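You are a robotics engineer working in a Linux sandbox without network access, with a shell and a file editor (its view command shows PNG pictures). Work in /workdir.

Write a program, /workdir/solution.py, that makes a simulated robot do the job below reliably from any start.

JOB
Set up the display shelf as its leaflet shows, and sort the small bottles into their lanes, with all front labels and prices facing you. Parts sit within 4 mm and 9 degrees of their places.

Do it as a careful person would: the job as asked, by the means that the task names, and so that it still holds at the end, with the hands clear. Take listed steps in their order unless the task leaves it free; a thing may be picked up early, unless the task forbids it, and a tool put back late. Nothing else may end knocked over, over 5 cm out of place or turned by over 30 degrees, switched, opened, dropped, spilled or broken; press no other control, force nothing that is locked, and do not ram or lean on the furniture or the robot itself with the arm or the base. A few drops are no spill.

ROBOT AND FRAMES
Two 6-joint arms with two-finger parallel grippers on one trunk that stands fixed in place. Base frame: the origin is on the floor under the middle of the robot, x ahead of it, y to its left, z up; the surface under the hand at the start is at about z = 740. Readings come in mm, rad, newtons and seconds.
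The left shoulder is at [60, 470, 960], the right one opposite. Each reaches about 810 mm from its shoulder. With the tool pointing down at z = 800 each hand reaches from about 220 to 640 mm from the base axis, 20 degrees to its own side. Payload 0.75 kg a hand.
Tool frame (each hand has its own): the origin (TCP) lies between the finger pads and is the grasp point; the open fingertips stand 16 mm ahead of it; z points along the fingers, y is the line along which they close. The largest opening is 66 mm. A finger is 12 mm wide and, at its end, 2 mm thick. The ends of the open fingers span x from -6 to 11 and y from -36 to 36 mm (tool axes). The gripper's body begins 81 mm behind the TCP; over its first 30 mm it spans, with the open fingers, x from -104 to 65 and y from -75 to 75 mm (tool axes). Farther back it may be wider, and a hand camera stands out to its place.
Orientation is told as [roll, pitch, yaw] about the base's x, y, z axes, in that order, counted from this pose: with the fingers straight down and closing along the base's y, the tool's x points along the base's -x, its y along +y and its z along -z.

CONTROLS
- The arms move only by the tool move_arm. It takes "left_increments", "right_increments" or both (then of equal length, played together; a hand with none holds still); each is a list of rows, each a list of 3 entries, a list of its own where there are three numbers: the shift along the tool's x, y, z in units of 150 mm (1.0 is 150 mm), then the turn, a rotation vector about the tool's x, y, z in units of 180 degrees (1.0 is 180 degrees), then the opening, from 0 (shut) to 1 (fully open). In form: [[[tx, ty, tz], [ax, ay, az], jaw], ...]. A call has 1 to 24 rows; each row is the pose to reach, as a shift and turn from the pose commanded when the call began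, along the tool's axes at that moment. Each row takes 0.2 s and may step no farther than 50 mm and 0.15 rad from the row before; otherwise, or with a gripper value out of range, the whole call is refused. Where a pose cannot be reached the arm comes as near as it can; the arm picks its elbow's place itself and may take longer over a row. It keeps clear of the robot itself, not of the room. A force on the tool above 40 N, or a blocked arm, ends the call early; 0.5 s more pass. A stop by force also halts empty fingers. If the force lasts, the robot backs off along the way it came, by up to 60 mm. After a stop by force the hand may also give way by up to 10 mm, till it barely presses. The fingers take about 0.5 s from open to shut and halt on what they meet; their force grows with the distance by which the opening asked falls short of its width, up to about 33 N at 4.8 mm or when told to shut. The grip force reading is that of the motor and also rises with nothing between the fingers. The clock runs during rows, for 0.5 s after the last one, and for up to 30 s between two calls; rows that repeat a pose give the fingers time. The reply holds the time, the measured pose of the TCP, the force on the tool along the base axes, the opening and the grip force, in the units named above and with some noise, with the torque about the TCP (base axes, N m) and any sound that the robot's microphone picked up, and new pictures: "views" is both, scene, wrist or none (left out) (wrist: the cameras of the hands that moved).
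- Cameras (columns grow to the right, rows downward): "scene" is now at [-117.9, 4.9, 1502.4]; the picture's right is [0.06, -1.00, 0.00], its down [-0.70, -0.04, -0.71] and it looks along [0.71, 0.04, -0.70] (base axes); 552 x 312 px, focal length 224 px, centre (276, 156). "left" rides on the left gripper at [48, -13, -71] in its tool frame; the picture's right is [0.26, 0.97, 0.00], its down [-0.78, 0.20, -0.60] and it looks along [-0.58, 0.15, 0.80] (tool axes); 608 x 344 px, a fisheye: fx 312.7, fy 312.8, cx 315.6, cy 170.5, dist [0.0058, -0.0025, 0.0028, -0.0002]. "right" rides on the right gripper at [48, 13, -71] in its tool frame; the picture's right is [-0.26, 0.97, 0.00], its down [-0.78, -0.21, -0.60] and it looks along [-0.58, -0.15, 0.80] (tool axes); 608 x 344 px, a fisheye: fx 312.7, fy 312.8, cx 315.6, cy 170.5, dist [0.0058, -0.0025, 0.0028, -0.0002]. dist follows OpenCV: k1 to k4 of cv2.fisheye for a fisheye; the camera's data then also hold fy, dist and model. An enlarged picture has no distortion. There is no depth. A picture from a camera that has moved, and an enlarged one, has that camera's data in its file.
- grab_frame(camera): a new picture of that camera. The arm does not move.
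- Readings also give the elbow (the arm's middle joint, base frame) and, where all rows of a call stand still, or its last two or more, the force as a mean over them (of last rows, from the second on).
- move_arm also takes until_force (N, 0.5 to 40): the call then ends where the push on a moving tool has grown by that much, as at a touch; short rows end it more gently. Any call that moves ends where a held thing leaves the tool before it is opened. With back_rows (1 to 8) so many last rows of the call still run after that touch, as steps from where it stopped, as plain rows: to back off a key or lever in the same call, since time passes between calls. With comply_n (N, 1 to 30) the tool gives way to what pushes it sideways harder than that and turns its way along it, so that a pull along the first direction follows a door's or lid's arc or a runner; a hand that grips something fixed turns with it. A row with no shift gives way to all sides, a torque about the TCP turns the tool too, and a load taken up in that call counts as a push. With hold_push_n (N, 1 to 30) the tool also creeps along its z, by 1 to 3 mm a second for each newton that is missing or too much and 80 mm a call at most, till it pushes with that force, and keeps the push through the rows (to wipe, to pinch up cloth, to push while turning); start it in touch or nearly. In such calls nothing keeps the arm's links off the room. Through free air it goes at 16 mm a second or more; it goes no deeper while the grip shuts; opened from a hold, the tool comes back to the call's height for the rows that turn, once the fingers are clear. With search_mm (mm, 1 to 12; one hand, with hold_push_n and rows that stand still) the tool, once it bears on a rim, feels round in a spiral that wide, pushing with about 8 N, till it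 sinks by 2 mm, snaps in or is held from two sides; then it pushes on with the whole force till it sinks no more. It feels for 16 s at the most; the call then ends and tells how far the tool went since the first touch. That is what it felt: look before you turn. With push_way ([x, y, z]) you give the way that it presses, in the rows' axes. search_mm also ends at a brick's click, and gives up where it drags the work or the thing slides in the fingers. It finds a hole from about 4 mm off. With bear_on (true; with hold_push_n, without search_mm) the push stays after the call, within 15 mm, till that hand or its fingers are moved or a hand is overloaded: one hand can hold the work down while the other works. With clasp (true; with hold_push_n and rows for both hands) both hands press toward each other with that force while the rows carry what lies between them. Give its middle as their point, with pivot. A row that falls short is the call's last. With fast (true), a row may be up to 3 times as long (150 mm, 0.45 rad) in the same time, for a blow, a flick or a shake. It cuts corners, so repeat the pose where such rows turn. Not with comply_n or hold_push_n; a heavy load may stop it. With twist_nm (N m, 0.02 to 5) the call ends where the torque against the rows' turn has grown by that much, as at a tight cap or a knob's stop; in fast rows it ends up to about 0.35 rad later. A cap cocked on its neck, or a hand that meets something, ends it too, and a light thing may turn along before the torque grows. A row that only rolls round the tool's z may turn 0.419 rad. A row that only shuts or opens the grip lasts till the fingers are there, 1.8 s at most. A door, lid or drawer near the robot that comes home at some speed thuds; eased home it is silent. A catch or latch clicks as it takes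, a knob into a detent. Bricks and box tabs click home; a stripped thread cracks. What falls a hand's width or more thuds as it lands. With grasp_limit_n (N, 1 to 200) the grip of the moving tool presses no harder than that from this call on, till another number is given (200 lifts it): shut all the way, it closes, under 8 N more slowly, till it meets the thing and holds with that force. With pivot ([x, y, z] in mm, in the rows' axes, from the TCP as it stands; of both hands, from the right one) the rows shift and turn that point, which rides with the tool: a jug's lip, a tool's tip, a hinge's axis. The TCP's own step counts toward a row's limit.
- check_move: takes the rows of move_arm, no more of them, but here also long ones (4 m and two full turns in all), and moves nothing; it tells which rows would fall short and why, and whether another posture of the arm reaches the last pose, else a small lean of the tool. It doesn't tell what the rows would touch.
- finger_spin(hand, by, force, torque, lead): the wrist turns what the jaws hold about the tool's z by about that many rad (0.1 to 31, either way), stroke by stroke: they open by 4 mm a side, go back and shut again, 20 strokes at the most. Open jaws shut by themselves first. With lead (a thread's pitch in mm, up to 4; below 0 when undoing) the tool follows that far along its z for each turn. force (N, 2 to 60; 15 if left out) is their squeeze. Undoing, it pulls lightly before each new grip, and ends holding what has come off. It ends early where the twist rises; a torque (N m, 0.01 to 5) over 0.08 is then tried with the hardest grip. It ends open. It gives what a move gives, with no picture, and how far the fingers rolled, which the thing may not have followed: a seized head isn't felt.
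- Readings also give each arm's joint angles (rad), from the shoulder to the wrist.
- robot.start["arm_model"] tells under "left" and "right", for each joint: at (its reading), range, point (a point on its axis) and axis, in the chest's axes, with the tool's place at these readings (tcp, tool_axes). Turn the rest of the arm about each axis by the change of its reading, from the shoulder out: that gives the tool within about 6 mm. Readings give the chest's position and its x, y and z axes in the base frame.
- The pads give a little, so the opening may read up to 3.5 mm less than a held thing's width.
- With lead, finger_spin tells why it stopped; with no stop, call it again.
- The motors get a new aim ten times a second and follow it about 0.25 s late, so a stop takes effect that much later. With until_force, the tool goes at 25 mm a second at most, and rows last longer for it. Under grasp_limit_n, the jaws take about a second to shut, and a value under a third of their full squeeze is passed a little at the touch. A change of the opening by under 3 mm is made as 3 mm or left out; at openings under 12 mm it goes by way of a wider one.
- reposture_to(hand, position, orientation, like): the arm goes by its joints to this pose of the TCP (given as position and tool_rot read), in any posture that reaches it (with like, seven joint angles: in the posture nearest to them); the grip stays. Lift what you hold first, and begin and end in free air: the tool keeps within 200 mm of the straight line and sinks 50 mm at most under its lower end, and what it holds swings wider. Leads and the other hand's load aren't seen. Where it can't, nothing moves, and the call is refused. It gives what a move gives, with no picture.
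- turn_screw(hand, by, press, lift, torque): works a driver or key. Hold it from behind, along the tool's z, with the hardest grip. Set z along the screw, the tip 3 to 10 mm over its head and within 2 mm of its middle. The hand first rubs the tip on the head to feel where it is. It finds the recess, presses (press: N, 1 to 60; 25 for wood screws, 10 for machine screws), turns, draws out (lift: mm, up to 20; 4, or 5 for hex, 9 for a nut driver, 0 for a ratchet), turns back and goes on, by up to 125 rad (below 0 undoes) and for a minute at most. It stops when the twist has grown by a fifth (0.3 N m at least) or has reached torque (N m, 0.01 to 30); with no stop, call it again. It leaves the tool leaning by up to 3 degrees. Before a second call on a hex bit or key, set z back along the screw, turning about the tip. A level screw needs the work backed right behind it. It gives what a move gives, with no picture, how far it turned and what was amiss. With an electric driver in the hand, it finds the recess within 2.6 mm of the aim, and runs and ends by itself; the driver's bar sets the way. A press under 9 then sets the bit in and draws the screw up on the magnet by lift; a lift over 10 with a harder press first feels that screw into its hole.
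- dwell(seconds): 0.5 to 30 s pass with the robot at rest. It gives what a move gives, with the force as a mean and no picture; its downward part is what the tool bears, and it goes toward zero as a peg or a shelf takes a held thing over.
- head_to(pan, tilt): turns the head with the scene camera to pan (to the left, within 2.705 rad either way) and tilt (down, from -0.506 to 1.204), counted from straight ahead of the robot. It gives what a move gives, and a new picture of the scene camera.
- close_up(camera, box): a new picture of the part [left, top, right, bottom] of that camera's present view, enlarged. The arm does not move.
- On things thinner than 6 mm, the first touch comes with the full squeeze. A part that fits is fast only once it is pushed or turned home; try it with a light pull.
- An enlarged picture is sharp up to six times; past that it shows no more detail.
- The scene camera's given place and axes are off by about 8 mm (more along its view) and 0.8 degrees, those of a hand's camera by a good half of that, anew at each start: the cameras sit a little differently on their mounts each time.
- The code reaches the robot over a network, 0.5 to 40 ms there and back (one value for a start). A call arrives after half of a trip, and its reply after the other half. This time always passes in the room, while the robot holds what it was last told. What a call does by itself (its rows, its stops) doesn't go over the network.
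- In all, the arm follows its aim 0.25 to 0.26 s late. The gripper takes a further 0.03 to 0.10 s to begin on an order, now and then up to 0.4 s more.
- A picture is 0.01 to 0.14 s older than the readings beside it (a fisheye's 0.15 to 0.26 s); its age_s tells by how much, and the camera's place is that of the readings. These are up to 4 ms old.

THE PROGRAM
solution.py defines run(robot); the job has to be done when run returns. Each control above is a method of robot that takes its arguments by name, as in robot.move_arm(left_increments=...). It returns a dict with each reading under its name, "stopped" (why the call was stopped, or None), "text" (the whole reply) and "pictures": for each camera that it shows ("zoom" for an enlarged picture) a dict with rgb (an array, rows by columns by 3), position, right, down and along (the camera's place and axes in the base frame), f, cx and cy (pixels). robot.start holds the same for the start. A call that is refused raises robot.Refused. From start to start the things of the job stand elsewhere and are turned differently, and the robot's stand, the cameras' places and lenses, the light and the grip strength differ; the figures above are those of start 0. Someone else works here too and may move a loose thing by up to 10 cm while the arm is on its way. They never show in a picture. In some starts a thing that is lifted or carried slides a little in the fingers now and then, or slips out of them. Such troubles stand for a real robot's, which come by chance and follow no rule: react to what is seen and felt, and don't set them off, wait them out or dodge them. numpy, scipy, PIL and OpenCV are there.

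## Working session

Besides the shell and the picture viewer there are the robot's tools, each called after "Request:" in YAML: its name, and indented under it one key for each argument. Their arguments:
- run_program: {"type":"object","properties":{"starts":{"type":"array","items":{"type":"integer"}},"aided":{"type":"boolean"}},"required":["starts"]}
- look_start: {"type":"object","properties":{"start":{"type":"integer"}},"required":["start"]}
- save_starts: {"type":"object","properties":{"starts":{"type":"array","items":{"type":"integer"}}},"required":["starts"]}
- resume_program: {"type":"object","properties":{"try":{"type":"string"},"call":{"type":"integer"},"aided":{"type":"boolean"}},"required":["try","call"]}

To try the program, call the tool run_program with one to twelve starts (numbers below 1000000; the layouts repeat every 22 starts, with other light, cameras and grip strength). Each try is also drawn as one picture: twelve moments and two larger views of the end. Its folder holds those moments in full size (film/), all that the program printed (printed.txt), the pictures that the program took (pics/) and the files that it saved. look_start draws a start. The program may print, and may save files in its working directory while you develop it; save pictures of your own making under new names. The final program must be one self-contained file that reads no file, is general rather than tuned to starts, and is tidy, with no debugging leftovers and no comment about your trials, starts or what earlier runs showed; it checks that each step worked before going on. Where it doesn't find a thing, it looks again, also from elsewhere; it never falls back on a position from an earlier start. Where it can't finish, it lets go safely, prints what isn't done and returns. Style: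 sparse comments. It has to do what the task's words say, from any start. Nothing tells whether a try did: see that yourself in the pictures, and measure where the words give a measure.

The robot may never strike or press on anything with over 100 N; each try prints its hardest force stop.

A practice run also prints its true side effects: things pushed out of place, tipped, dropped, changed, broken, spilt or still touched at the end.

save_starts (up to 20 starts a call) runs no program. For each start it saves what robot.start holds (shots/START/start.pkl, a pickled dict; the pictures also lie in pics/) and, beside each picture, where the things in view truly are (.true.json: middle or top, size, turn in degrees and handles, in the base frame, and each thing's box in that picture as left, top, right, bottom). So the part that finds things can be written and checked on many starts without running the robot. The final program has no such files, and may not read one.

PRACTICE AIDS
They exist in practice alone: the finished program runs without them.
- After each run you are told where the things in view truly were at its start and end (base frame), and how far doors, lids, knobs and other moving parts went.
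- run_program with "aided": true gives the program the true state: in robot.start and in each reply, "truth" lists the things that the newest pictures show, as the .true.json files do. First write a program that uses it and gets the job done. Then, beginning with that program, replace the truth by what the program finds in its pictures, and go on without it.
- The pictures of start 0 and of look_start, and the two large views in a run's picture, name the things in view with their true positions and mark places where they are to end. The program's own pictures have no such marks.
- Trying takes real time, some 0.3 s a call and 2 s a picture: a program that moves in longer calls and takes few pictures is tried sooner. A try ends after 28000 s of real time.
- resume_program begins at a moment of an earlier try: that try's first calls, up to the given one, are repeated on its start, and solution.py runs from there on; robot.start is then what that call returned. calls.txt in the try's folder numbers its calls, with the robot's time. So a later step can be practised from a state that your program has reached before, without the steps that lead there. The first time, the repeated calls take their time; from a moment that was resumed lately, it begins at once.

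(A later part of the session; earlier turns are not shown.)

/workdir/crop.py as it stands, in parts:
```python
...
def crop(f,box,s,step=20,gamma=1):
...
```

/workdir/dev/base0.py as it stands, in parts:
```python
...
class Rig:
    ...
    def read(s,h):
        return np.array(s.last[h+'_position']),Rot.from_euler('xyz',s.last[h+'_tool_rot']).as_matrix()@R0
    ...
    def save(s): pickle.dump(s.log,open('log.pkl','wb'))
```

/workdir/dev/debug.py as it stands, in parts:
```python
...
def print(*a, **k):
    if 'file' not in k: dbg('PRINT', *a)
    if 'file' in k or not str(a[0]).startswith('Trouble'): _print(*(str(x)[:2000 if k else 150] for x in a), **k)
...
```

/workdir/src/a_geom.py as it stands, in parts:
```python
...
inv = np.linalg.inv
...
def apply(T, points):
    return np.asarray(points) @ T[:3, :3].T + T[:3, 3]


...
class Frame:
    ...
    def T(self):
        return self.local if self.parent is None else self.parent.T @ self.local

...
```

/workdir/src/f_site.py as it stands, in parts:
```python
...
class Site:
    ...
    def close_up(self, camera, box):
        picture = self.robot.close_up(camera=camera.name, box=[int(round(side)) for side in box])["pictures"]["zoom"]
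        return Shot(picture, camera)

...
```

View /workdir/m.png

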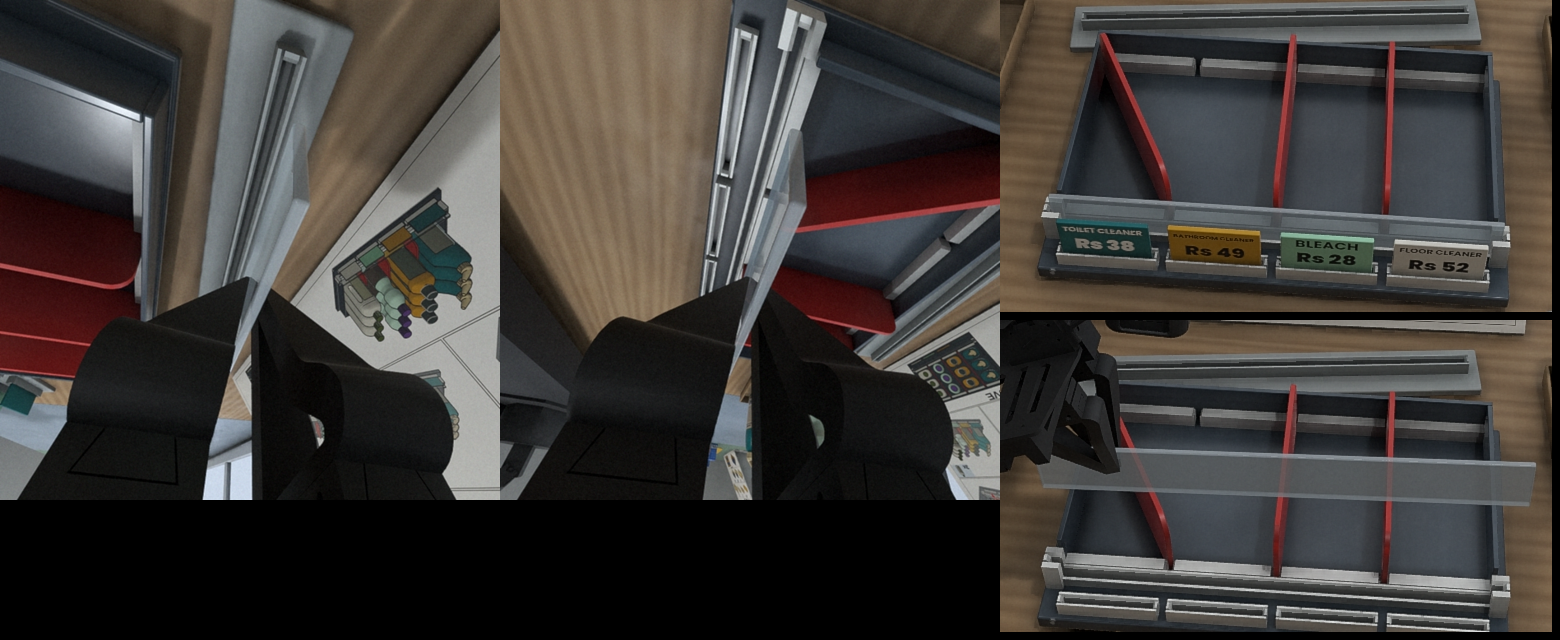

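```bash
cd /workdir && cat src/e_plan.py src/c_wide.py
```

```text
# ---------------------------------------------------------------- planning

@dataclass(eq=False)
class Seat:
    """Where a part can stand: in a holder, or on the table. Its approach is a list of offsets, far to near."""
    holder: Frame
    local: np.ndarray
    approach: list
    play: np.ndarray

    @property
    def T(self):
        return self.at((0, 0, 0))

    def at(self, offset):
        return (np.eye(4) if self.holder is None else self.holder.T) @ pose(*offset) @ self.local

    def turned(self, angle):
        return Seat(self.holder, self.local @ about("z", angle), self.approach, self.play)


def foot_of(part):
    half = part.shape.high[1] if part.kind.flat else 0
    return np.array([(0, half, 0), (0, -half, 0)])


def foot_error(part, seat):
    """How far the ends of a part's foot are from their places, in the seat's axes."""
    return apply(inv(seat.T) @ part.T, foot_of(part)) - foot_of(part)


def hangs_over(part, seat):
    return np.abs(foot_error(part, seat)[:, :2]).max() < 8 and apart(part.T, seat.T)[1] < 12 * DEG


class Relief:
    """The height of what stands on the table, for telling where a hand can be."""
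    CELL, CORNER, SIZE = 2, np.array([100, -760]), np.array([420, 820])

    def __init__(self, things):
        points = np.vstack([apply(thing.T, thing.shape.skin) for thing in things] + [[0, 0, 0]])
        heights = np.full(self.SIZE, TABLE_Z, np.float32)
        np.maximum.at(heights, self.cells(points.T), np.float32(points[:, 2]))
        self.grown = {0: cv2.morphologyEx(heights, cv2.MORPH_CLOSE, np.ones((5, 5)))}

    def cells(self, points):
        return tuple(((points[k] - self.CORNER[k]) / self.CELL).astype(int).clip(0, self.SIZE[k] - 1) for k in (0, 1))

    def under(self, cloud, margin):
        """For each point of a cloud, given as x, y and z, whether all things stay that far from it."""
        if margin not in self.grown:
            disc = cv2.getStructuringElement(cv2.MORPH_ELLIPSE, 2 * [margin // self.CELL * 2 + 1])
            self.grown[margin] = cv2.dilate(self.grown[0], disc) + margin
        return cloud[2] > self.grown[margin][self.cells(cloud)]

    def clears(self, poses, points, margin):
        """For each pose, whether the points that it carries keep the margin."""
        cloud = np.float32(poses[:, :3, :3]) @ np.float32(points.T) + np.float32(poses[:, :3, 3:])
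        return self.under(cloud.transpose(1, 0, 2), margin).all(1)

    def admits(self, arm, poses, points, margin):
        """The same for a hand with its forearm, where the arm can take the pose at all."""
        q, room = arm.solve(poses)
        free = (room > 0) & self.clears(poses, points, margin)
        free[free] = self.clears(poses[free], PALM.skin, margin)
        if free.any():
            fore = poses @ pose(z=-TOOL)
            fore[:, :3, :3] = swung(arm.chain.sense * q[:, 0], q[:, 1] + q[:, 2])
            free[free] = self.clears(fore[free] @ pose(z=-FOREARM), LINK.skin, margin)
        return free


def raised(T, heights):
    return np.array([pose(z=height) @ T for height in heights])


def roadmap(arm, start, goal, level):
    """Poses to pass by: round the start, and scattered along the way, toward the robot and above."""
    rng, ends = np.random.default_rng(2), arm.solve(np.array([start, goal]))[0]
    vias = [pose(*shift) @ start for shift in itertools.product((0, -30, -170), range(-110, 111, 22), (20, 50))]
    for share in rng.uniform(-0.1, 1.1, 120).clip(0, 1):
        via = arm.chain.forward(ends[0] + share * (ends[1] - ends[0]))[2]
        if level:
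            via = about("z", yaw_of(via @ inv(goal))) @ goal
        via[:3, 3] = start[:3, 3] + share * (goal - start)[:3, 3] + rng.uniform((-240, -90, 10), (30, 90, 220))
        vias.append(via)
    return vias


def find_path(arm, start, goal, points, relief, margin, level=False):
    """Straight moves from above the start to above the goal, by a best-first search that checks its edges late."""
    heights, back = np.arange(0, 226, 15), 0.35 * unit((arm.shoulder - start)[:2, 3])
    slanted = [pose(*back * height, height) @ start for height in heights[2:7]]
    nodes = np.vstack([raised(start, heights), raised(goal, heights), roadmap(arm, start, goal, level), slanted])
    rise, drop = np.full((2, len(nodes)), np.inf)
    rise[:len(heights)] = drop[len(heights):2 * len(heights)] = heights + 60 * (heights > 0)
    if arm.held:
        rise[-len(slanted):] = heights[2:7] + 800
    usable = relief.admits(arm, nodes, points, margin)
    nodes, rise, drop = nodes[usable], rise[usable], drop[usable]
    if np.isinf(rise.min(initial=np.inf) + drop.min(initial=np.inf)):
        return None
    q, (distance, angle) = arm.solve(nodes)[0], apart(nodes[:, None], nodes)
    length = distance + 130 * angle
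    costs = np.where((np.abs(q[:, None] - q).max(2) < 3.6) & (angle < 3), length + 120, np.inf)
    ahead = np.minimum((length + 120 + drop).min(1), drop)
    edges, reached = np.where(np.eye(len(nodes)), rise + ahead, np.inf), {}
    for _ in range(1500):
        last, node = np.unravel_index(edges.argmin(), edges.shape)
        spent, edges[last, node] = edges[last, node] - ahead[node], np.inf
        if np.isinf(spent):
            break
        poses = between(nodes[last], nodes[node], np.linspace(0, 1, int(length[last, node] / 12) + 3))
        if (relief.admits(arm, poses[2::5], points, margin).all() and relief.admits(arm, poses, points, margin).all()
                and np.abs(np.diff(arm.solve(poses)[0], axis=0)).max() < 0.3):
            reached[node] = reached.get(last, []) + [nodes[node]]
            if np.isfinite(drop[node]):
                return reached[node]
            halfway, room = arm.solve(between(nodes[node], nodes, np.full(len(nodes), 0.5)))
            smooth = (room > 0) & (np.abs(halfway - (q + q[node]) / 2).max(1) < 1.2)
            edges[node] = np.where(smooth, spent + costs[node] + ahead, np.inf)
            edges[:, list(reached)] = np.inf
    return None


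def approach_opening(kind, grasp=np.eye(4)):
    return kind.thickness + (11 + 2 * round(abs(grasp[0, 3])) if kind.flat else 24)


def reach_costs(arm, leeway, T, grasps, heights):
    """What each grasp costs at a pose, by the room that it leaves the joints there and on the way up."""
    room = np.array([arm.solve(lifted @ grasps)[1] for lifted in raised(T, heights)])
    least = room[:2].min(0) + leeway
    return np.where(least > 0.02, 0.1 / np.maximum(least, 0.02), np.inf) + 0.3 * (room < 0).sum(0)


def repeat_costs(arm, hands):
    """A grasp costs more each time that it has been tried."""
    gaps = [apart(hands, earlier) for earlier in arm.picks]
    return sum(0.6 * ((distance < 30) & (angle < 25 * DEG)) for distance, angle in gaps)


def grasp_cost(arm, kind, T, grasp, relief, eye, held=False):
    """The extra cost of a tight spot and of hiding the part from an eye; infinite if the hand would touch."""
    opening = approach_opening(kind, grasp)
    closing = finger_shape(opening if kind.flat else kind.thickness + 8)
    own = kind.shape.distance(apply(grasp, np.vstack([PALM.skin, closing.skin]))).min()
    poses, fingers = raised(T @ grasp, (0, 20)), finger_shape(opening).skin
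    for margin, cost in ((14, 0), (8, 0.4), (4, 1), (2, 2.5), (0, 5))[:5 if held else 4 * (own > 1.2)]:
        if relief.admits(arm, poses, fingers, margin).all():
            corners = apply(T, kind.shape.corners)
            sights = corners + unit(eye - corners) * np.arange(20, 330, 15)[:, None, None]
            hidden = PALM.distance(apply(inv(poses[0]), sights).reshape(-1, 3)).reshape(-1, 8).min(0) < 0
            return cost + 1.6 * hidden.mean()
    shut = finger_shape(kind.thickness).skin
    return 12 if held and relief.admits(arm, pose(z=4) @ poses, shut, 0).all() else np.inf


def carry_path(arm, kind, start, hold, seat, relief, margin):
    points = np.vstack([finger_shape(kind.thickness).skin, apply(inv(hold), kind.shape.skin)])
    return find_path(arm, start, seat.at(seat.approach[0]) @ hold, points, relief, margin, level=True)


@dataclass
class Hop:
    """One hand's carry or drag of a part to a seat, or its raising of a fallen bottle into a hold."""
    part: Frame
    arm: Arm
    grasp: np.ndarray
    seat: Seat
    cost: float
    hold: np.ndarray = None


def swing(T, grasp, hold):
    """The stages of a fallen bottle on its way up round its foot: its poses, and the hand's on it."""
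    shares = np.linspace(0, 1, 5)
    return between(T, pose(z=10) @ upright(T), shares), between(grasp, hold, shares)


def plan_raising(arms, part, relief, eye):
    """The cheapest grasp of a fallen bottle's cap that closes about level, so that it can turn between the pads."""
    kind, hops = part.kind, []
    for arm, spin, tilt, depth in itertools.product(arms, range(0, 360, 15), range(-135, 136, 15), (1, -3)):
        grasp, *holds = cap_grasps(kind.cap, itertools.product([spin], (tilt, -35, -20, 0, 20, 35, 50))) @ pose(z=depth)
        _, slant, down, _ = (part.T @ grasp)[2]
        if abs(slant) > 0.6 or down > -0.55:
            continue
        cost = grasp_cost(arm, kind, part.T, grasp, relief, eye) + repeat_costs(arm, part.T @ grasp)
        for hold in holds if np.isfinite(cost) else []:
            hands = np.matmul(*swing(part.T, grasp, hold))
            q, room = arm.solve(np.vstack([raised(hands[0], [60]), hands, raised(hands[-1], [30])]))
            if (room.min() > 0.02 and np.abs(np.diff(q, axis=0)).max() < 0.8
                    and relief.admits(arm, hands[1:], finger_shape(kind.thickness).skin, 4).all()):
                strain = 0.1 / room.min() + 6 * slant ** 2 + 2 * apart(grasp, hold)[1] - depth / 3
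                hops.append(Hop(part, arm, grasp, None, cost + strain, hold))
    return cheapest(hops)


def plan_dragging(arms, part, relief):
    """The shortest pull by its body that brings a fallen bottle's cap into the open."""
    skin, fingers, hops = part.shape.skin, finger_shape(FULL_OPENING).skin, []
    exposed = skin[relief.under(apply(pose(z=6) @ part.T, skin).T, 2)]
    moves = np.array([pose(x, y) @ about("z", angle * DEG) for angle in range(-60, 61, 20)
                      for x, y in itertools.product(range(-100, 101, 20), repeat=2) if x or y])
    lengths = np.dot((0.01, 1), apart(moves, np.eye(4)))
    for arm, height, turn in itertools.product(arms, (20, 45, 70), (0, np.pi)):
        heading = about("z", np.arctan2(part.T[1, 2], part.T[0, 2]) + turn)
        hand = pose(*apply(part.T, (0, 0, height)) + (0, 0, 7)) @ heading @ DOWN
        grasp = inv(part.T) @ hand
        ends = hand @ moves @ inv(grasp)
        roomy = relief.clears(pose(z=60) @ ends, part.kind.cap[None], 70) & relief.clears(pose(z=14) @ ends, skin, 8)
        for k in sorted(np.flatnonzero(roomy), key=lengths.item)[:40]:
            way = np.vstack([between(hand, hand @ moves[k], np.linspace(0, 1, 7)), raised(hand, [50])])
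            if (relief.admits(arm, way, fingers, 6).all() and np.ptp(arm.solve(way)[0], axis=0).max() < 1.6
                    and relief.clears(pose(z=6) @ way @ inv(grasp), exposed, 0).all()):
                cost = 6 + lengths[k] + repeat_costs(arm, hand) + abs(height - 45) / 50
                hops.append(Hop(part, arm, grasp, Seat(None, ends[k], [], None), cost))
                break
    return cheapest(hops)


def cheapest(hops):
    return min(filter(None, hops), key=lambda hop: hop.cost, default=None)


def plan_hop(arms, part, goals, relays, relief, eye):
    """The first hop of the cheapest way to one of the goals, with up to two changes of grip on relay seats.

    A table holds the cost of each grasp of each arm at each place; an entry is checked once a best way uses it.
    """
    kind, seats, held = part.kind, [None] + goals + relays, [arm.held is part for arm in arms]
    present = [inv(part.local) if any(held) else kind.holds[0]]
    grasps, holds = np.vstack([kind.grasps, present]), np.vstack([kind.holds, present])
    places = [(part.T, grasps, (0, 30) if kind.flat else (0, 48))]
    places += [(seat.T, holds, (0, seat.approach[0][2])) for seat in seats[1:]]
    leeway = np.r_[0 * kind.costs, 0.02]
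    costs = np.r_[kind.costs / 2, 0] + [[reach_costs(arm, leeway, *place) for arm in arms] for place in places]
    for side, arm in enumerate(arms):
        costs[0, side] += repeat_costs(arm, part.T @ grasps)
    if any(held):
        costs[0] = np.inf
    costs[0, :, -1] = np.where(held, 0, np.inf)
    costs, anew = costs.reshape(len(places), -1), np.tile(np.r_[0 * kind.costs, np.inf], len(arms))
    detours = np.array([apart(T, part.T)[0] + apart(T, goals[0].T)[0] for T, _, _ in places]) / 500
    checked, tried = np.isinf(costs) | (costs == 0), 0
    while tried < 25:
        holding, stages = [costs[0]], []
        for _ in range(3):
            stages.append((holding[-1] + costs).min(1) + detours + 4)
            holding.append((stages[-1][:, None] + costs)[1 + len(goals):].min(0, initial=np.inf) + anew)
        totals = np.array(stages)[:, 1:1 + len(goals)]
        if np.isinf(totals.min()):
            break
        last, place = np.add(np.unravel_index(totals.argmin(), totals.shape), (0, 1))
        used = []
        for stage in range(last, -1, -1):
            choice = (holding[stage] + costs[place]).argmin()
            used.append((place, choice))
            place = stage and (stages[stage - 1] + costs[:, choice])[1 + len(goals):].argmin() + 1 + len(goals)
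            used.append((place, choice))
        place, choice = next((pair for pair in used[::-1] if not checked[pair]), used[-2])
        side, k = divmod(choice, len(grasps))
        T, poses, _ = places[place]
        if not checked[place, choice]:
            same = choice - k + np.flatnonzero((poses == poses[k]).all((1, 2)))
            costs[place, same] += grasp_cost(arms[side], kind, T, poses[k], relief, eye, anew[choice] > 0)
            checked[place, same] = True
        elif (hangs_over(part, seats[place]) or
              carry_path(arms[side], kind, part.T @ grasps[k], holds[k], seats[place], relief, 8 if any(held) else 12)):
            return Hop(part, arms[side], grasps[k], seats[place], totals.min())
        elif any(held):
            costs[place, choice], tried = np.inf, tried + 1
        else:
            costs[0, np.tile(apart(grasps, grasps[k])[1] < 20 * DEG, len(arms))] += 0.4
            costs[0, choice], tried = np.inf, tried + 1
    return None


# ---------------------------------------------------------------- finding things anywhere on the table

def likeness(rgb, colour, leeway=1.0):
    wanted = log_colour(np.asarray(colour, np.float32))
    miss = log_colour(rgb) - wanted
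    tint = miss.std(-1) / (0.045 + 0.3 * wanted.std(-1))
    return np.exp(-0.5 * (tint ** 2 + (miss.mean(-1) / 0.4) ** 2) / leeway ** 2)


def balanced(rgb):
    """The picture as it would be with the table in its usual colour."""
    sample, gain = rgb[::4, ::4].reshape(-1, 3), np.ones(3)
    for leeway in (0.6, 0.5, 0.4, 0.4, 0.4):
        gain = WOOD / np.average(sample + 1, axis=0, weights=likeness(sample * gain, WOOD, leeway) + 1e-9)
    return (rgb * gain.clip(0.55, 1.8)).astype(np.float32)


def detect(shot, shape, rests, most):
    """Places on the table where the picture has the edges of a shape in one of its resting poses, best first."""
    eye, stress = shot.camera.T, np.float32(np.eye(3) - 0.2)
    ray = eye[:3, :3] @ np.r_[(shot.size / 2 - shot.centre) / shot.f, 1]
    middle = (eye[:3, 3] + ray * (TABLE_Z - eye[2, 3]) / min(ray[2], -0.3)).clip((350, -250, 0), (520, 370, 0))
    grid = np.mgrid[160:860:5, -650:800:5, 0:1].reshape(3, -1).T
    grid = grid[shot.inside(shot.pixels(apply(inv(eye), grid + (0, 0, TABLE_Z))))]
    width = 3 * shot.f / norm(eye[:3, 3] - middle - (0, 0, TABLE_Z))
    tone, found = cv2.GaussianBlur(log_colour(shot.rgb) @ stress, (0, 0), width / 2), []
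    for rest in rests:
        body = [(shape, pose(*middle) @ rest)]
        outline = Outline(shot, body, body, gap=2.0, most=200)
        if len(outline.points) < 14 or not len(grid):
            continue
        change, places = np.float32(outline.expected(width, slice(None))[0] @ stress), grid
        change /= norm(change, axis=1, keepdims=True) + 0.1
        for count, kept in ((14, 6000), (45, 500), (200, 100)):
            pixels = shot.pixels(outline.points[:count, None] + (places - middle) @ eye[:3, :3]).astype(np.float32)
            side = np.float32(outline.normals[:count, None] * width)
            step = shot.colours(pixels + side, tone) - shot.colours(pixels - side, tone)
            strength = np.sqrt(step ** 2 @ np.ones(3, np.float32) + 0.02)
            scores = ((step @ change[:count, :, None])[..., 0] / strength).mean(0)
            order = np.argsort(-scores)[:kept]
            places = places[order]
        found += [(score, pose(*place) @ rest) for score, place in zip(scores[order], places)]
    chosen = []
    for score, T in sorted(found, key=lambda entry: -entry[0]):
        if len(chosen) < most and all(norm(T[:2, 3] - other[:2, 3]) > 25 for _, other in chosen):
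            chosen.append((score, T))
    return chosen
```

```bash
cd /workdir && cp solution.py /tmp/final039.py && cp solution.py final039.py && rm -rf /tmp/src039 && cp -r src /tmp/src039 && cp -r src src039 && cat > solution.py <<'EOF'
def run(robot):
    print([l for l in robot.start["text"].split("\n") if not l.startswith(("right_", "chest", "head"))])
    r = robot.grab_frame(camera="scene")
    for t in r.get("truth", []):
        if "divider" in t["name"] or "guard" in t["name"]:
            print({k: v for k, v in t.items() if k != "box"})
EOF
```

```text
(no output)
```

Request:
resume_program:
  try: "039_start290"
  call: 185
  aided: true

```text
start 290: the program ran to its end; ended at 234 s after 1 calls; force stops 0; side effects: shelf guard is still touched; picture: runs/040_start290/film.png
truly, at the start (base frame, mm): lane divider middle [359.0, 380.0, 775.0], turned -93.0 degrees; lane divider middle [393.0, 378.0, 775.0], turned -93.0 degrees; lane divider middle [427.0, 377.0, 775.0], turned -93.0 degrees; front guard middle [642.0, 86.0, 768.0], turned -84.0 degrees; toilet cleaner ticket middle [386.0, -265.0, 771.0], turned -75.0 degrees; bathroom cleaner ticket middle [315.0, -185.0, 771.0], turned -75.0 degrees; bleach ticket middle [340.0, -278.0, 771.0], turned -75.0 degrees; floor cleaner ticket middle [361.0, -173.0, 771.0], turned -75.0 degrees; small bleach bottle middle [537.0, 521.0, 837.0], turned 49.0 degrees; small toilet cleaner bottle middle [535.0, 435.0, 829.0], turned -83.0 degrees; small floor cleaner bottle middle [534.0, 345.0, 829.0], turned 81.0 degrees; small bathroom cleaner bottle middle [615.0, 520.0, 829.0], turned -105.0 degrees; small toilet cleaner bottle middle [614.0, 431.0, 829.0], turned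 104.0 degrees; small bleach bottle middle [612.0, 344.0, 837.0], turned -161.0 degrees; small bathroom cleaner bottle middle [540.0, -191.0, 829.0], turned 98.0 degrees; small floor cleaner bottle middle [543.0, -279.0, 829.0], turned -98.0 degrees
truly, at the end (base frame, mm): lane divider middle [496.0, -13.0, 783.0], turned 0.0 degrees; lane divider middle [494.0, 143.0, 783.0], turned -180.0 degrees; lane divider middle [494.0, 65.0, 783.0], turned -180.0 degrees; front guard middle [639.0, 86.0, 834.0], turned -84.0 degrees; toilet cleaner ticket middle [386.0, -265.0, 771.0], turned -75.0 degrees; bathroom cleaner ticket middle [315.0, -185.0, 771.0], turned -75.0 degrees; bleach ticket middle [340.0, -278.0, 771.0], turned -75.0 degrees; floor cleaner ticket middle [361.0, -173.0, 771.0], turned -75.0 degrees; small bleach bottle middle [537.0, 521.0, 837.0], turned 49.0 degrees; small toilet cleaner bottle middle [535.0, 435.0, 829.0], turned -83.0 degrees; small floor cleaner bottle middle [534.0, 345.0, 829.0], turned 81.0 degrees; small bathroom cleaner bottle middle [615.0, 520.0, 829.0], turned -105.0 degrees; small toilet cleaner bottle middle [614.0, 431.0, 829.0], turned 104.0 degrees; small bleach bottle middle [612.0, 344.0, 837.0], turned -161.0 degrees; small bathroom cleaner bottle middle [540.0, -191.0, 829.0], turned 98.0 degrees; small floor cleaner bottle middle [543.0, -279.0, 829.0], turned -98.0 degrees
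['time: 234.1', 'left_position: [630.4, 197.1, 850.1]', 'left_tool_rot: [0.026, -0.338, -1.459]', 'left_force: [9.0, -3.3, -4.9]', 'left_ft_torque: [-0.07, -0.16, 0.07]', 'left_grip_width: 3.2', 'left_finger_force: 24.6', 'left_joint angles: [0.356, 1.11, 0.0, 0.466, 0.293, 1.393, -1.127]', 'left_elbow: [336.8, 366.9, 1040.0]', "left joints allow a turn about the tool's z of: [1.92, -4.189]"]
{'name': 'lane divider', 'centre': [496.0, -13.0, 783.0], 'size': [160.0, 4.0, 55.0], 'yaw': 0.0, 'tilt': 0, 'foot_top_z': [756.0, 811.0]}
{'name': 'lane divider', 'centre': [494.0, 143.0, 783.0], 'size': [160.0, 4.0, 55.0], 'yaw': -180.0, 'tilt': 0, 'foot_top_z': [756.0, 811.0]}
{'name': 'lane divider', 'centre': [494.0, 65.0, 783.0], 'size': [160.0, 4.0, 55.0], 'yaw': -180.0, 'tilt': 0, 'foot_top_z': [756.0, 811.0]}
{'name': 'front guard', 'centre': [639.0, 86.0, 834.0], 'size': [322.0, 4.0, 40.0], 'yaw': -84.0, 'tilt': 5, 'foot_top_z': [814.0, 855.0]}
```

Request:
resume_program:
  try: "039_start290"
  call: 188
  aided: true

```text
start 290: the program ran to its end; ended at 238 s after 1 calls; force stops 0; side effects: shelf guard is still touched; picture: runs/041_start290/film.png
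truly, at the start (base frame, mm): lane divider middle [359.0, 380.0, 775.0], turned -93.0 degrees; lane divider middle [393.0, 378.0, 775.0], turned -93.0 degrees; lane divider middle [427.0, 377.0, 775.0], turned -93.0 degrees; front guard middle [642.0, 86.0, 768.0], turned -84.0 degrees; toilet cleaner ticket middle [386.0, -265.0, 771.0], turned -75.0 degrees; bathroom cleaner ticket middle [315.0, -185.0, 771.0], turned -75.0 degrees; bleach ticket middle [340.0, -278.0, 771.0], turned -75.0 degrees; floor cleaner ticket middle [361.0, -173.0, 771.0], turned -75.0 degrees; small bleach bottle middle [537.0, 521.0, 837.0], turned 49.0 degrees; small toilet cleaner bottle middle [535.0, 435.0, 829.0], turned -83.0 degrees; small floor cleaner bottle middle [534.0, 345.0, 829.0], turned 81.0 degrees; small bathroom cleaner bottle middle [615.0, 520.0, 829.0], turned -105.0 degrees; small toilet cleaner bottle middle [614.0, 431.0, 829.0], turned 104.0 degrees; small bleach bottle middle [612.0, 344.0, 837.0], turned -161.0 degrees; small bathroom cleaner bottle middle [540.0, -191.0, 829.0], turned 98.0 degrees; small floor cleaner bottle middle [543.0, -279.0, 829.0], turned -98.0 degrees
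truly, at the end (base frame, mm): lane divider middle [496.0, -13.0, 783.0], turned 0.0 degrees; lane divider middle [492.0, 189.0, 783.0], turned -158.0 degrees; lane divider middle [494.0, 65.0, 783.0], turned -180.0 degrees; front guard middle [409.0, 59.0, 878.0], turned -90.0 degrees; toilet cleaner ticket middle [386.0, -265.0, 771.0], turned -75.0 degrees; bathroom cleaner ticket middle [315.0, -185.0, 771.0], turned -75.0 degrees; bleach ticket middle [340.0, -278.0, 771.0], turned -75.0 degrees; floor cleaner ticket middle [361.0, -173.0, 771.0], turned -75.0 degrees; small bleach bottle middle [537.0, 521.0, 837.0], turned 49.0 degrees; small toilet cleaner bottle middle [535.0, 435.0, 829.0], turned -83.0 degrees; small floor cleaner bottle middle [534.0, 345.0, 829.0], turned 81.0 degrees; small bathroom cleaner bottle middle [615.0, 520.0, 829.0], turned -105.0 degrees; small toilet cleaner bottle middle [614.0, 431.0, 829.0], turned 104.0 degrees; small bleach bottle middle [612.0, 344.0, 837.0], turned -161.0 degrees; small bathroom cleaner bottle middle [540.0, -191.0, 829.0], turned 98.0 degrees; small floor cleaner bottle middle [543.0, -279.0, 829.0], turned -98.0 degrees
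['time: 237.7', 'left_position: [409.6, 175.2, 899.1]', 'left_tool_rot: [-0.075, -0.352, -1.529]', 'left_force: [8.8, -5.0, -2.8]', 'left_ft_torque: [0.26, 0.2, -0.14]', 'left_grip_width: 3.2', 'left_finger_force: 24.6', 'left_joint angles: [0.557, 0.349, 0.0, 1.691, 0.398, 1.0, -1.187]', 'left_elbow: [194.8, 385.9, 1222.0]', "left joints allow a turn about the tool's z of: [1.745, -4.189]"]
{'name': 'lane divider', 'centre': [496.0, -13.0, 783.0], 'size': [160.0, 4.0, 55.0], 'yaw': 0.0, 'tilt': 0, 'foot_top_z': [756.0, 811.0]}
{'name': 'lane divider', 'centre': [492.0, 189.0, 783.0], 'size': [160.0, 4.0, 55.0], 'yaw': -158.0, 'tilt': 72, 'foot_top_z': [763.0, 803.0]}
{'name': 'lane divider', 'centre': [494.0, 65.0, 783.0], 'size': [160.0, 4.0, 55.0], 'yaw': -180.0, 'tilt': 0, 'foot_top_z': [756.0, 811.0]}
{'name': 'front guard', 'centre': [409.0, 59.0, 878.0], 'size': [322.0, 4.0, 40.0], 'yaw': -90.0, 'tilt': 2, 'foot_top_z': [851.0, 905.0]}
```

```bash
cd /workdir && ls runs/041_start290 runs/041_start290/pics runs/041_start290/film; cat > solution.py <<'EOF'
def run(robot):
    for k in range(3):
        r = robot.close_up(camera="scene", box=[210, 140, 348, 218])
        r = robot.grab_frame(camera="scene")
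        for t in r.get("truth", []):
            if "divider" in t["name"] and t["centre"][1] > 100:
                print(r["time"], {k: v for k, v in t.items() if k != "box"})
        print([l for l in robot.dwell(seconds=0.5)["text"].split("\n") if not l.startswith(("left", "right_", "chest", "head"))])
EOF
```

```text
runs/041_start290:
calls.txt
film
film.png
pics
printed.txt
solution.py

runs/041_start290/film:
00_232s.png
01_232s.png
02_232s.png
03_238s.png
04_238s.png
05_238s.png
06_238s.png
07_238s.png
08_238s.png
09_238s.png
10_238s.png
11_238s.png

runs/041_start290/pics:
218_scene.json
218_scene.png
```

Request:
resume_program:
  try: "039_start290"
  call: 188
  aided: true

```text
start 290: the program crashed; ended at 238 s after 2 calls; force stops 0; side effects: shelf guard is still touched; picture: runs/042_start290/film.png
truly, at the start (base frame, mm): lane divider middle [359.0, 380.0, 775.0], turned -93.0 degrees; lane divider middle [393.0, 378.0, 775.0], turned -93.0 degrees; lane divider middle [427.0, 377.0, 775.0], turned -93.0 degrees; front guard middle [642.0, 86.0, 768.0], turned -84.0 degrees; toilet cleaner ticket middle [386.0, -265.0, 771.0], turned -75.0 degrees; bathroom cleaner ticket middle [315.0, -185.0, 771.0], turned -75.0 degrees; bleach ticket middle [340.0, -278.0, 771.0], turned -75.0 degrees; floor cleaner ticket middle [361.0, -173.0, 771.0], turned -75.0 degrees; small bleach bottle middle [537.0, 521.0, 837.0], turned 49.0 degrees; small toilet cleaner bottle middle [535.0, 435.0, 829.0], turned -83.0 degrees; small floor cleaner bottle middle [534.0, 345.0, 829.0], turned 81.0 degrees; small bathroom cleaner bottle middle [615.0, 520.0, 829.0], turned -105.0 degrees; small toilet cleaner bottle middle [614.0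, 431.0, 829.0], turned 104.0 degrees; small bleach bottle middle [612.0, 344.0, 837.0], turned -161.0 degrees; small bathroom cleaner bottle middle [540.0, -191.0, 829.0], turned 98.0 degrees; small floor cleaner bottle middle [543.0, -279.0, 829.0], turned -98.0 degrees
truly, at the end (base frame, mm): lane divider middle [496.0, -13.0, 783.0], turned 0.0 degrees; lane divider middle [492.0, 180.0, 783.0], turned -152.0 degrees; lane divider middle [494.0, 65.0, 783.0], turned -180.0 degrees; front guard middle [408.0, 59.0, 887.0], turned -90.0 degrees; toilet cleaner ticket middle [386.0, -265.0, 771.0], turned -75.0 degrees; bathroom cleaner ticket middle [315.0, -185.0, 771.0], turned -75.0 degrees; bleach ticket middle [340.0, -278.0, 771.0], turned -75.0 degrees; floor cleaner ticket middle [361.0, -173.0, 771.0], turned -75.0 degrees; small bleach bottle middle [537.0, 521.0, 837.0], turned 49.0 degrees; small toilet cleaner bottle middle [535.0, 435.0, 829.0], turned -83.0 degrees; small floor cleaner bottle middle [534.0, 345.0, 829.0], turned 81.0 degrees; small bathroom cleaner bottle middle [615.0, 520.0, 829.0], turned -105.0 degrees; small toilet cleaner bottle middle [614.0, 431.0, 829.0], turned 104.0 degrees; small bleach bottle middle [612.0, 344.0, 837.0], turned -161.0 degrees; small bathroom cleaner bottle middle [540.0, -191.0, 829.0], turned 98.0 degrees; small floor cleaner bottle middle [543.0, -279.0, 829.0], turned -98.0 degrees
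Traceback (most recent call last):
  File "solution.py", line 7, in run
    print(r["time"], {k: v for k, v in t.items() if k != "box"})
          ~^^^^^^^^
KeyError: 'time'
```

```bash
cd /workdir && cat > solution.py <<'EOF'
import numpy as np
from scipy.spatial.transform import Rotation as R
DOWN=R.from_euler("y",np.pi)
def show(r,tag):
    print(tag, r.get("time"), r.get("left_position"), [(t["name"][-7:], t["centre"], t["yaw"], t["tilt"], t["foot_top_z"]) for t in r.get("truth", []) if ("divider" in t["name"] and t["centre"][1] > 100) or "guard" in t["name"]],
          [l for l in r["text"].split("\n") if not l.startswith(("left", "right", "chest", "head","time"))][:2])
def move(robot,r,d,n):
    A=R.from_euler("xyz",r["left_tool_rot"])*DOWN
    s=np.minimum(np.minimum(np.arange(n)+.7,np.arange(n)[::-1]+.1),3); s=np.cumsum(s)/s.sum()
    return robot.move_arm(left_increments=[[(A.inv().apply(np.array(d)*k)/150).tolist(),[0,0,0],0] for k in s],views="scene")
def run(robot):
    r=robot.start
    r=move(robot,r,(0,0,70),8); show(r,"up")
    r=move(robot,r,(-221,-22,49),13); show(r,"over")
    robot.dwell(seconds=2)
    show(robot.grab_frame(camera="scene"),"later")
EOF
```

```text
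(no output)
```

Request:
resume_program:
  try: "039_start290"
  call: 187
  aided: true

```text
start 290: the program ran to its end; ended at 242 s after 4 calls; force stops 0; side effects: shelf guard is still touched; picture: runs/043_start290/film.png
truly, at the start (base frame, mm): lane divider middle [359.0, 380.0, 775.0], turned -93.0 degrees; lane divider middle [393.0, 378.0, 775.0], turned -93.0 degrees; lane divider middle [427.0, 377.0, 775.0], turned -93.0 degrees; front guard middle [642.0, 86.0, 768.0], turned -84.0 degrees; toilet cleaner ticket middle [386.0, -265.0, 771.0], turned -75.0 degrees; bathroom cleaner ticket middle [315.0, -185.0, 771.0], turned -75.0 degrees; bleach ticket middle [340.0, -278.0, 771.0], turned -75.0 degrees; floor cleaner ticket middle [361.0, -173.0, 771.0], turned -75.0 degrees; small bleach bottle middle [537.0, 521.0, 837.0], turned 49.0 degrees; small toilet cleaner bottle middle [535.0, 435.0, 829.0], turned -83.0 degrees; small floor cleaner bottle middle [534.0, 345.0, 829.0], turned 81.0 degrees; small bathroom cleaner bottle middle [615.0, 520.0, 829.0], turned -105.0 degrees; small toilet cleaner bottle middle [614.0, 431.0, 829.0], turned 104.0 degrees; small bleach bottle middle [612.0, 344.0, 837.0], turned -161.0 degrees; small bathroom cleaner bottle middle [540.0, -191.0, 829.0], turned 98.0 degrees; small floor cleaner bottle middle [543.0, -279.0, 829.0], turned -98.0 degrees
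truly, at the end (base frame, mm): lane divider middle [496.0, -13.0, 783.0], turned 0.0 degrees; lane divider middle [494.0, 143.0, 783.0], turned -180.0 degrees; lane divider middle [494.0, 65.0, 783.0], turned -180.0 degrees; front guard middle [415.0, 64.0, 938.0], turned -84.0 degrees; toilet cleaner ticket middle [386.0, -265.0, 771.0], turned -75.0 degrees; bathroom cleaner ticket middle [315.0, -185.0, 771.0], turned -75.0 degrees; bleach ticket middle [340.0, -278.0, 771.0], turned -75.0 degrees; floor cleaner ticket middle [361.0, -173.0, 771.0], turned -75.0 degrees; small bleach bottle middle [537.0, 521.0, 837.0], turned 49.0 degrees; small toilet cleaner bottle middle [535.0, 435.0, 829.0], turned -83.0 degrees; small floor cleaner bottle middle [534.0, 345.0, 829.0], turned 81.0 degrees; small bathroom cleaner bottle middle [615.0, 520.0, 829.0], turned -105.0 degrees; small toilet cleaner bottle middle [614.0, 431.0, 829.0], turned 104.0 degrees; small bleach bottle middle [612.0, 344.0, 837.0], turned -161.0 degrees; small bathroom cleaner bottle middle [540.0, -191.0, 829.0], turned 98.0 degrees; small floor cleaner bottle middle [543.0, -279.0, 829.0], turned -98.0 degrees
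up 235.9 [629.8, 197.2, 902.9] [('divider', [494.0, 143.0, 783.0], -180.0, 0, [756.0, 811.0]), ('t guard', [644.0, 84.0, 897.0], -84.0, 7, [875.0, 920.0])] []
over 239.1 [403.0, 179.7, 949.2] [('divider', [494.0, 143.0, 783.0], -180.0, 0, [756.0, 811.0]), ('t guard', [391.0, 81.0, 902.0], -84.0, 4, [873.0, 931.0])] []
later None None [('divider', [494.0, 143.0, 783.0], -180.0, 0, [756.0, 811.0]), ('t guard', [415.0, 64.0, 938.0], -84.0, 6, [917.0, 959.0])] ['taken']
```

```bash
cd /workdir && python3 - <<'EOF'
s=open('solution.py').read()
s=s[:s.index('def run')]+'''def run(robot):
    r=robot.start
    for k in range(8):
        r=move(robot,r,np.array((-221,-22,49))/8+(0,0,6*(k==0)),4)
        robot.dwell(seconds=1)
        g=robot.grab_frame(camera="scene"); g["left_position"]=r["left_position"]
        show(g,k)
'''
open('solution.py','w').write(s)
EOF
```

```text
(no output)
```

Request:
resume_program:
  try: "039_start290"
  call: 187
  aided: true

```text
start 290: the program ran to its end; ended at 257 s after 24 calls; force stops 0; side effects: shelf guard is still touched; picture: runs/044_start290/film.png
truly, at the start (base frame, mm): lane divider middle [359.0, 380.0, 775.0], turned -93.0 degrees; lane divider middle [393.0, 378.0, 775.0], turned -93.0 degrees; lane divider middle [427.0, 377.0, 775.0], turned -93.0 degrees; front guard middle [642.0, 86.0, 768.0], turned -84.0 degrees; toilet cleaner ticket middle [386.0, -265.0, 771.0], turned -75.0 degrees; bathroom cleaner ticket middle [315.0, -185.0, 771.0], turned -75.0 degrees; bleach ticket middle [340.0, -278.0, 771.0], turned -75.0 degrees; floor cleaner ticket middle [361.0, -173.0, 771.0], turned -75.0 degrees; small bleach bottle middle [537.0, 521.0, 837.0], turned 49.0 degrees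; small toilet cleaner bottle middle [535.0, 435.0, 829.0], turned -83.0 degrees; small floor cleaner bottle middle [534.0, 345.0, 829.0], turned 81.0 degrees; small bathroom cleaner bottle middle [615.0, 520.0, 829.0], turned -105.0 degrees; small toilet cleaner bottle middle [614.0, 431.0, 829.0], turned 104.0 degrees; small bleach bottle middle [612.0, 344.0, 837.0], turned -161.0 degrees; small bathroom cleaner bottle middle [540.0, -191.0, 829.0], turned 98.0 degrees; small floor cleaner bottle middle [543.0, -279.0, 829.0], turned -98.0 degrees
truly, at the end (base frame, mm): lane divider middle [496.0, -13.0, 783.0], turned 0.0 degrees; lane divider middle [494.0, 143.0, 783.0], turned -180.0 degrees; lane divider middle [494.0, 65.0, 783.0], turned -180.0 degrees; front guard middle [419.0, 61.0, 898.0], turned -84.0 degrees; toilet cleaner ticket middle [386.0, -265.0, 771.0], turned -75.0 degrees; bathroom cleaner ticket middle [315.0, -185.0, 771.0], turned -75.0 degrees; bleach ticket middle [340.0, -278.0, 771.0], turned -75.0 degrees; floor cleaner ticket middle [361.0, -173.0, 771.0], turned -75.0 degrees; small bleach bottle middle [537.0, 521.0, 837.0], turned 49.0 degrees; small toilet cleaner bottle middle [535.0, 435.0, 829.0], turned -83.0 degrees; small floor cleaner bottle middle [534.0, 345.0, 829.0], turned 81.0 degrees; small bathroom cleaner bottle middle [615.0, 520.0, 829.0], turned -105.0 degrees; small toilet cleaner bottle middle [614.0, 431.0, 829.0], turned 104.0 degrees; small bleach bottle middle [612.0, 344.0, 837.0], turned -161.0 degrees; small bathroom cleaner bottle middle [540.0, -191.0, 829.0], turned 98.0 degrees; small floor cleaner bottle middle [543.0, -279.0, 829.0], turned -98.0 degrees
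0 None [597.1, 196.5, 857.6] [('divider', [494.0, 143.0, 783.0], -180.0, 0, [756.0, 811.0]), ('t guard', [610.0, 83.0, 845.0], -84.0, 5, [823.0, 867.0])] ['taken']
1 None [574.0, 192.7, 870.7] [('divider', [494.0, 143.0, 783.0], -180.0, 0, [756.0, 811.0]), ('t guard', [585.0, 80.0, 856.0], -84.0, 6, [834.0, 877.0])] ['taken']
2 None [546.0, 190.2, 877.4] [('divider', [494.0, 143.0, 783.0], -180.0, 0, [756.0, 811.0]), ('t guard', [557.0, 77.0, 862.0], -84.0, 6, [841.0, 883.0])] ['taken']
3 None [519.9, 186.7, 884.5] [('divider', [494.0, 143.0, 783.0], -180.0, 0, [756.0, 811.0]), ('t guard', [530.0, 74.0, 870.0], -84.0, 6, [849.0, 891.0])] ['taken']
4 None [492.2, 183.6, 892.0] [('divider', [494.0, 143.0, 783.0], -180.0, 0, [756.0, 811.0]), ('t guard', [503.0, 70.0, 877.0], -84.0, 6, [857.0, 898.0])] ['taken']
5 None [464.2, 180.8, 899.0] [('divider', [494.0, 143.0, 783.0], -180.0, 0, [756.0, 811.0]), ('t guard', [475.0, 67.0, 885.0], -84.0, 6, [865.0, 905.0])] ['taken']
6 None [436.6, 178.1, 905.7] [('divider', [494.0, 143.0, 783.0], -180.0, 0, [756.0, 811.0]), ('t guard', [447.0, 65.0, 891.0], -84.0, 6, [871.0, 912.0])] ['taken']
7 None [409.0, 175.4, 912.0] [('divider', [494.0, 143.0, 783.0], -180.0, 0, [756.0, 811.0]), ('t guard', [419.0, 61.0, 898.0], -84.0, 6, [878.0, 919.0])] ['taken']
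```

```bash
cd /workdir && ls runs/043_start290/pics runs/043_start290/film; python3 - <<'EOF'
from PIL import Image
import glob
fs=sorted(glob.glob('/workdir/runs/043_start290/pics/*scene.png'))+sorted(glob.glob('/workdir/runs/041_start290/pics/*scene.png'))
M=Image.new('RGB',(1400,900))
for k,f in enumerate(fs[-4:]):
    print(f); M.paste(Image.open(f).convert('RGB').crop((190,100,370,216)).resize((700,450),Image.LANCZOS),(700*(k%2),450*(k//2)))
M.save('/workdir/m.png')
EOF
```

```text
runs/043_start290/film:
00_232s.png
01_232s.png
02_236s.png
03_236s.png
04_236s.png
05_239s.png
06_239s.png
07_242s.png
08_242s.png
09_242s.png
10_242s.png
11_242s.png

runs/043_start290/pics:
216_zoom.json
216_zoom.png
217_scene.json
217_scene.png
218_scene.json
218_scene.png
220_scene.json
220_scene.png
/workdir/runs/043_start290/pics/217_scene.png
/workdir/runs/043_start290/pics/218_scene.png
/workdir/runs/043_start290/pics/220_scene.png
/workdir/runs/041_start290/pics/218_scene.png
```

View /workdir/m.png

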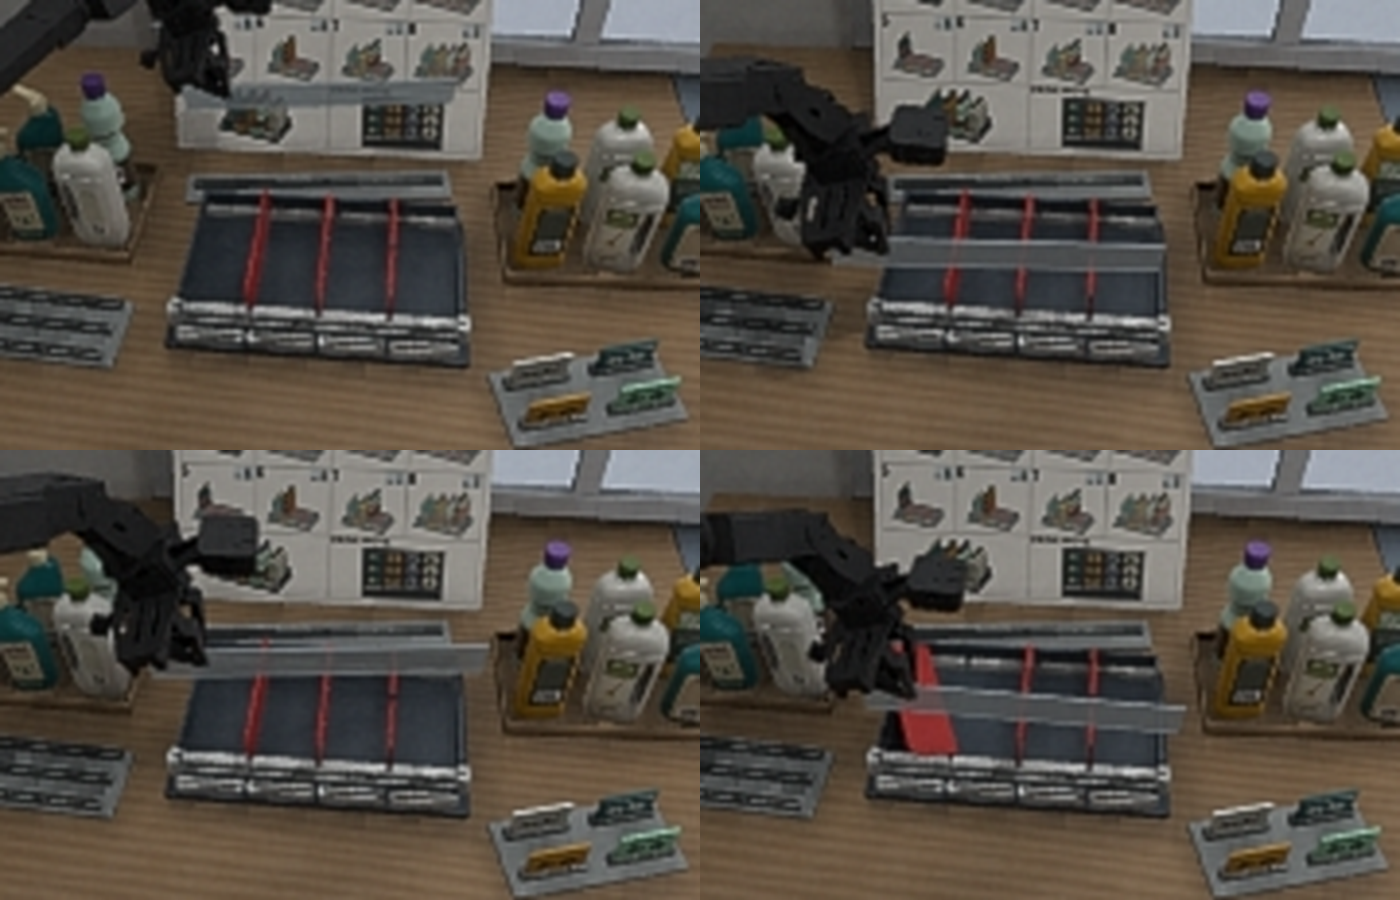

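```bash
cd /workdir && python3 - <<'EOF'
s=open('solution.py').read()
s=s[:s.index('def run')]+'''def T(p,e):
    M=np.eye(4); M[:3,:3]=(R.from_euler("xyz",e)*DOWN).as_matrix(); M[:3,3]=p; return M
def run(robot):
    r=robot.start
    A=T([630.4,197.1,850.1],[0.026,-0.338,-1.459]); B=T([409.6,175.2,899.1+EXTRA],[-0.075,-0.352,-1.529])
    D=np.linalg.inv(A)@B; v=R.from_matrix(D[:3,:3]).as_rotvec(); n=13
    s=np.minimum(np.minimum(np.arange(n)+.7,np.arange(n)[::-1]+.1),3); s=np.cumsum(s)/s.sum()
    r=robot.move_arm(left_increments=[[(D[:3,3]*k/150).tolist(),(v*k/np.pi).tolist(),0] for k in s],views="scene")
    show(r,"over"); print(r["left_joint angles"] if "left_joint angles" in r else "", r["pictures"]["scene"].get("age_s"))
    for k in range(4):
        show(robot.grab_frame(camera="scene"),"again")
    r=robot.dwell(seconds=1)
    g=robot.grab_frame(camera="scene"); g["left_position"]=r["left_position"]
    show(g,"later")
EXTRA=0
'''
open('solution.py','w').write(s)
EOF
```

```text
(no output)
```

Request:
resume_program:
  try: "039_start290"
  call: 187
  aided: true

```text
start 290: the program ran to its end; ended at 239 s after 7 calls; force stops 0; side effects: shelf guard is still touched; picture: runs/045_start290/film.png
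truly, at the start (base frame, mm): lane divider middle [359.0, 380.0, 775.0], turned -93.0 degrees; lane divider middle [393.0, 378.0, 775.0], turned -93.0 degrees; lane divider middle [427.0, 377.0, 775.0], turned -93.0 degrees; front guard middle [642.0, 86.0, 768.0], turned -84.0 degrees; toilet cleaner ticket middle [386.0, -265.0, 771.0], turned -75.0 degrees; bathroom cleaner ticket middle [315.0, -185.0, 771.0], turned -75.0 degrees; bleach ticket middle [340.0, -278.0, 771.0], turned -75.0 degrees; floor cleaner ticket middle [361.0, -173.0, 771.0], turned -75.0 degrees; small bleach bottle middle [537.0, 521.0, 837.0], turned 49.0 degrees; small toilet cleaner bottle middle [535.0, 435.0, 829.0], turned -83.0 degrees; small floor cleaner bottle middle [534.0, 345.0, 829.0], turned 81.0 degrees; small bathroom cleaner bottle middle [615.0, 520.0, 829.0], turned -105.0 degrees; small toilet cleaner bottle middle [614.0, 431.0, 829.0], turned 104.0 degrees; small bleach bottle middle [612.0, 344.0, 837.0], turned -161.0 degrees; small bathroom cleaner bottle middle [540.0, -191.0, 829.0], turned 98.0 degrees; small floor cleaner bottle middle [543.0, -279.0, 829.0], turned -98.0 degrees
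truly, at the end (base frame, mm): lane divider middle [495.0, -13.0, 783.0], turned 0.0 degrees; lane divider middle [494.0, 143.0, 783.0], turned -180.0 degrees; lane divider middle [494.0, 65.0, 783.0], turned -180.0 degrees; front guard middle [408.0, 62.0, 892.0], turned -90.0 degrees; toilet cleaner ticket middle [386.0, -265.0, 771.0], turned -75.0 degrees; bathroom cleaner ticket middle [315.0, -185.0, 771.0], turned -75.0 degrees; bleach ticket middle [340.0, -278.0, 771.0], turned -75.0 degrees; floor cleaner ticket middle [361.0, -173.0, 771.0], turned -75.0 degrees; small bleach bottle middle [537.0, 521.0, 837.0], turned 49.0 degrees; small toilet cleaner bottle middle [535.0, 435.0, 829.0], turned -83.0 degrees; small floor cleaner bottle middle [534.0, 345.0, 829.0], turned 81.0 degrees; small bathroom cleaner bottle middle [615.0, 520.0, 829.0], turned -105.0 degrees; small toilet cleaner bottle middle [614.0, 431.0, 829.0], turned 104.0 degrees; small bleach bottle middle [612.0, 344.0, 837.0], turned -161.0 degrees; small bathroom cleaner bottle middle [540.0, -191.0, 829.0], turned 98.0 degrees; small floor cleaner bottle middle [543.0, -279.0, 829.0], turned -98.0 degrees
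over 237.5 [409.4, 176.3, 905.5] [('divider', [494.0, 143.0, 783.0], -180.0, 0, [756.0, 811.0]), ('t guard', [408.0, 62.0, 892.0], -90.0, 2, [868.0, 916.0])] []
[0.56, 0.332, 0.0, 1.693, 0.386, 1.002, -1.182] 0.029
again None None [('divider', [494.0, 143.0, 783.0], -180.0, 0, [756.0, 811.0]), ('t guard', [408.0, 62.0, 892.0], -90.0, 2, [868.0, 916.0])] ['taken']
again None None [('divider', [494.0, 143.0, 783.0], -180.0, 0, [756.0, 811.0]), ('t guard', [408.0, 62.0, 892.0], -90.0, 2, [868.0, 916.0])] ['taken']
again None None [('divider', [494.0, 143.0, 783.0], -180.0, 0, [756.0, 811.0]), ('t guard', [408.0, 62.0, 892.0], -90.0, 2, [868.0, 916.0])] ['taken']
again None None [('divider', [494.0, 143.0, 783.0], -180.0, 0, [756.0, 811.0]), ('t guard', [408.0, 62.0, 892.0], -90.0, 2, [868.0, 916.0])] ['taken']
later None [409.3, 176.4, 905.7] [('divider', [494.0, 143.0, 783.0], -180.0, 0, [756.0, 811.0]), ('t guard', [408.0, 62.0, 892.0], -90.0, 2, [868.0, 917.0])] ['taken']
```

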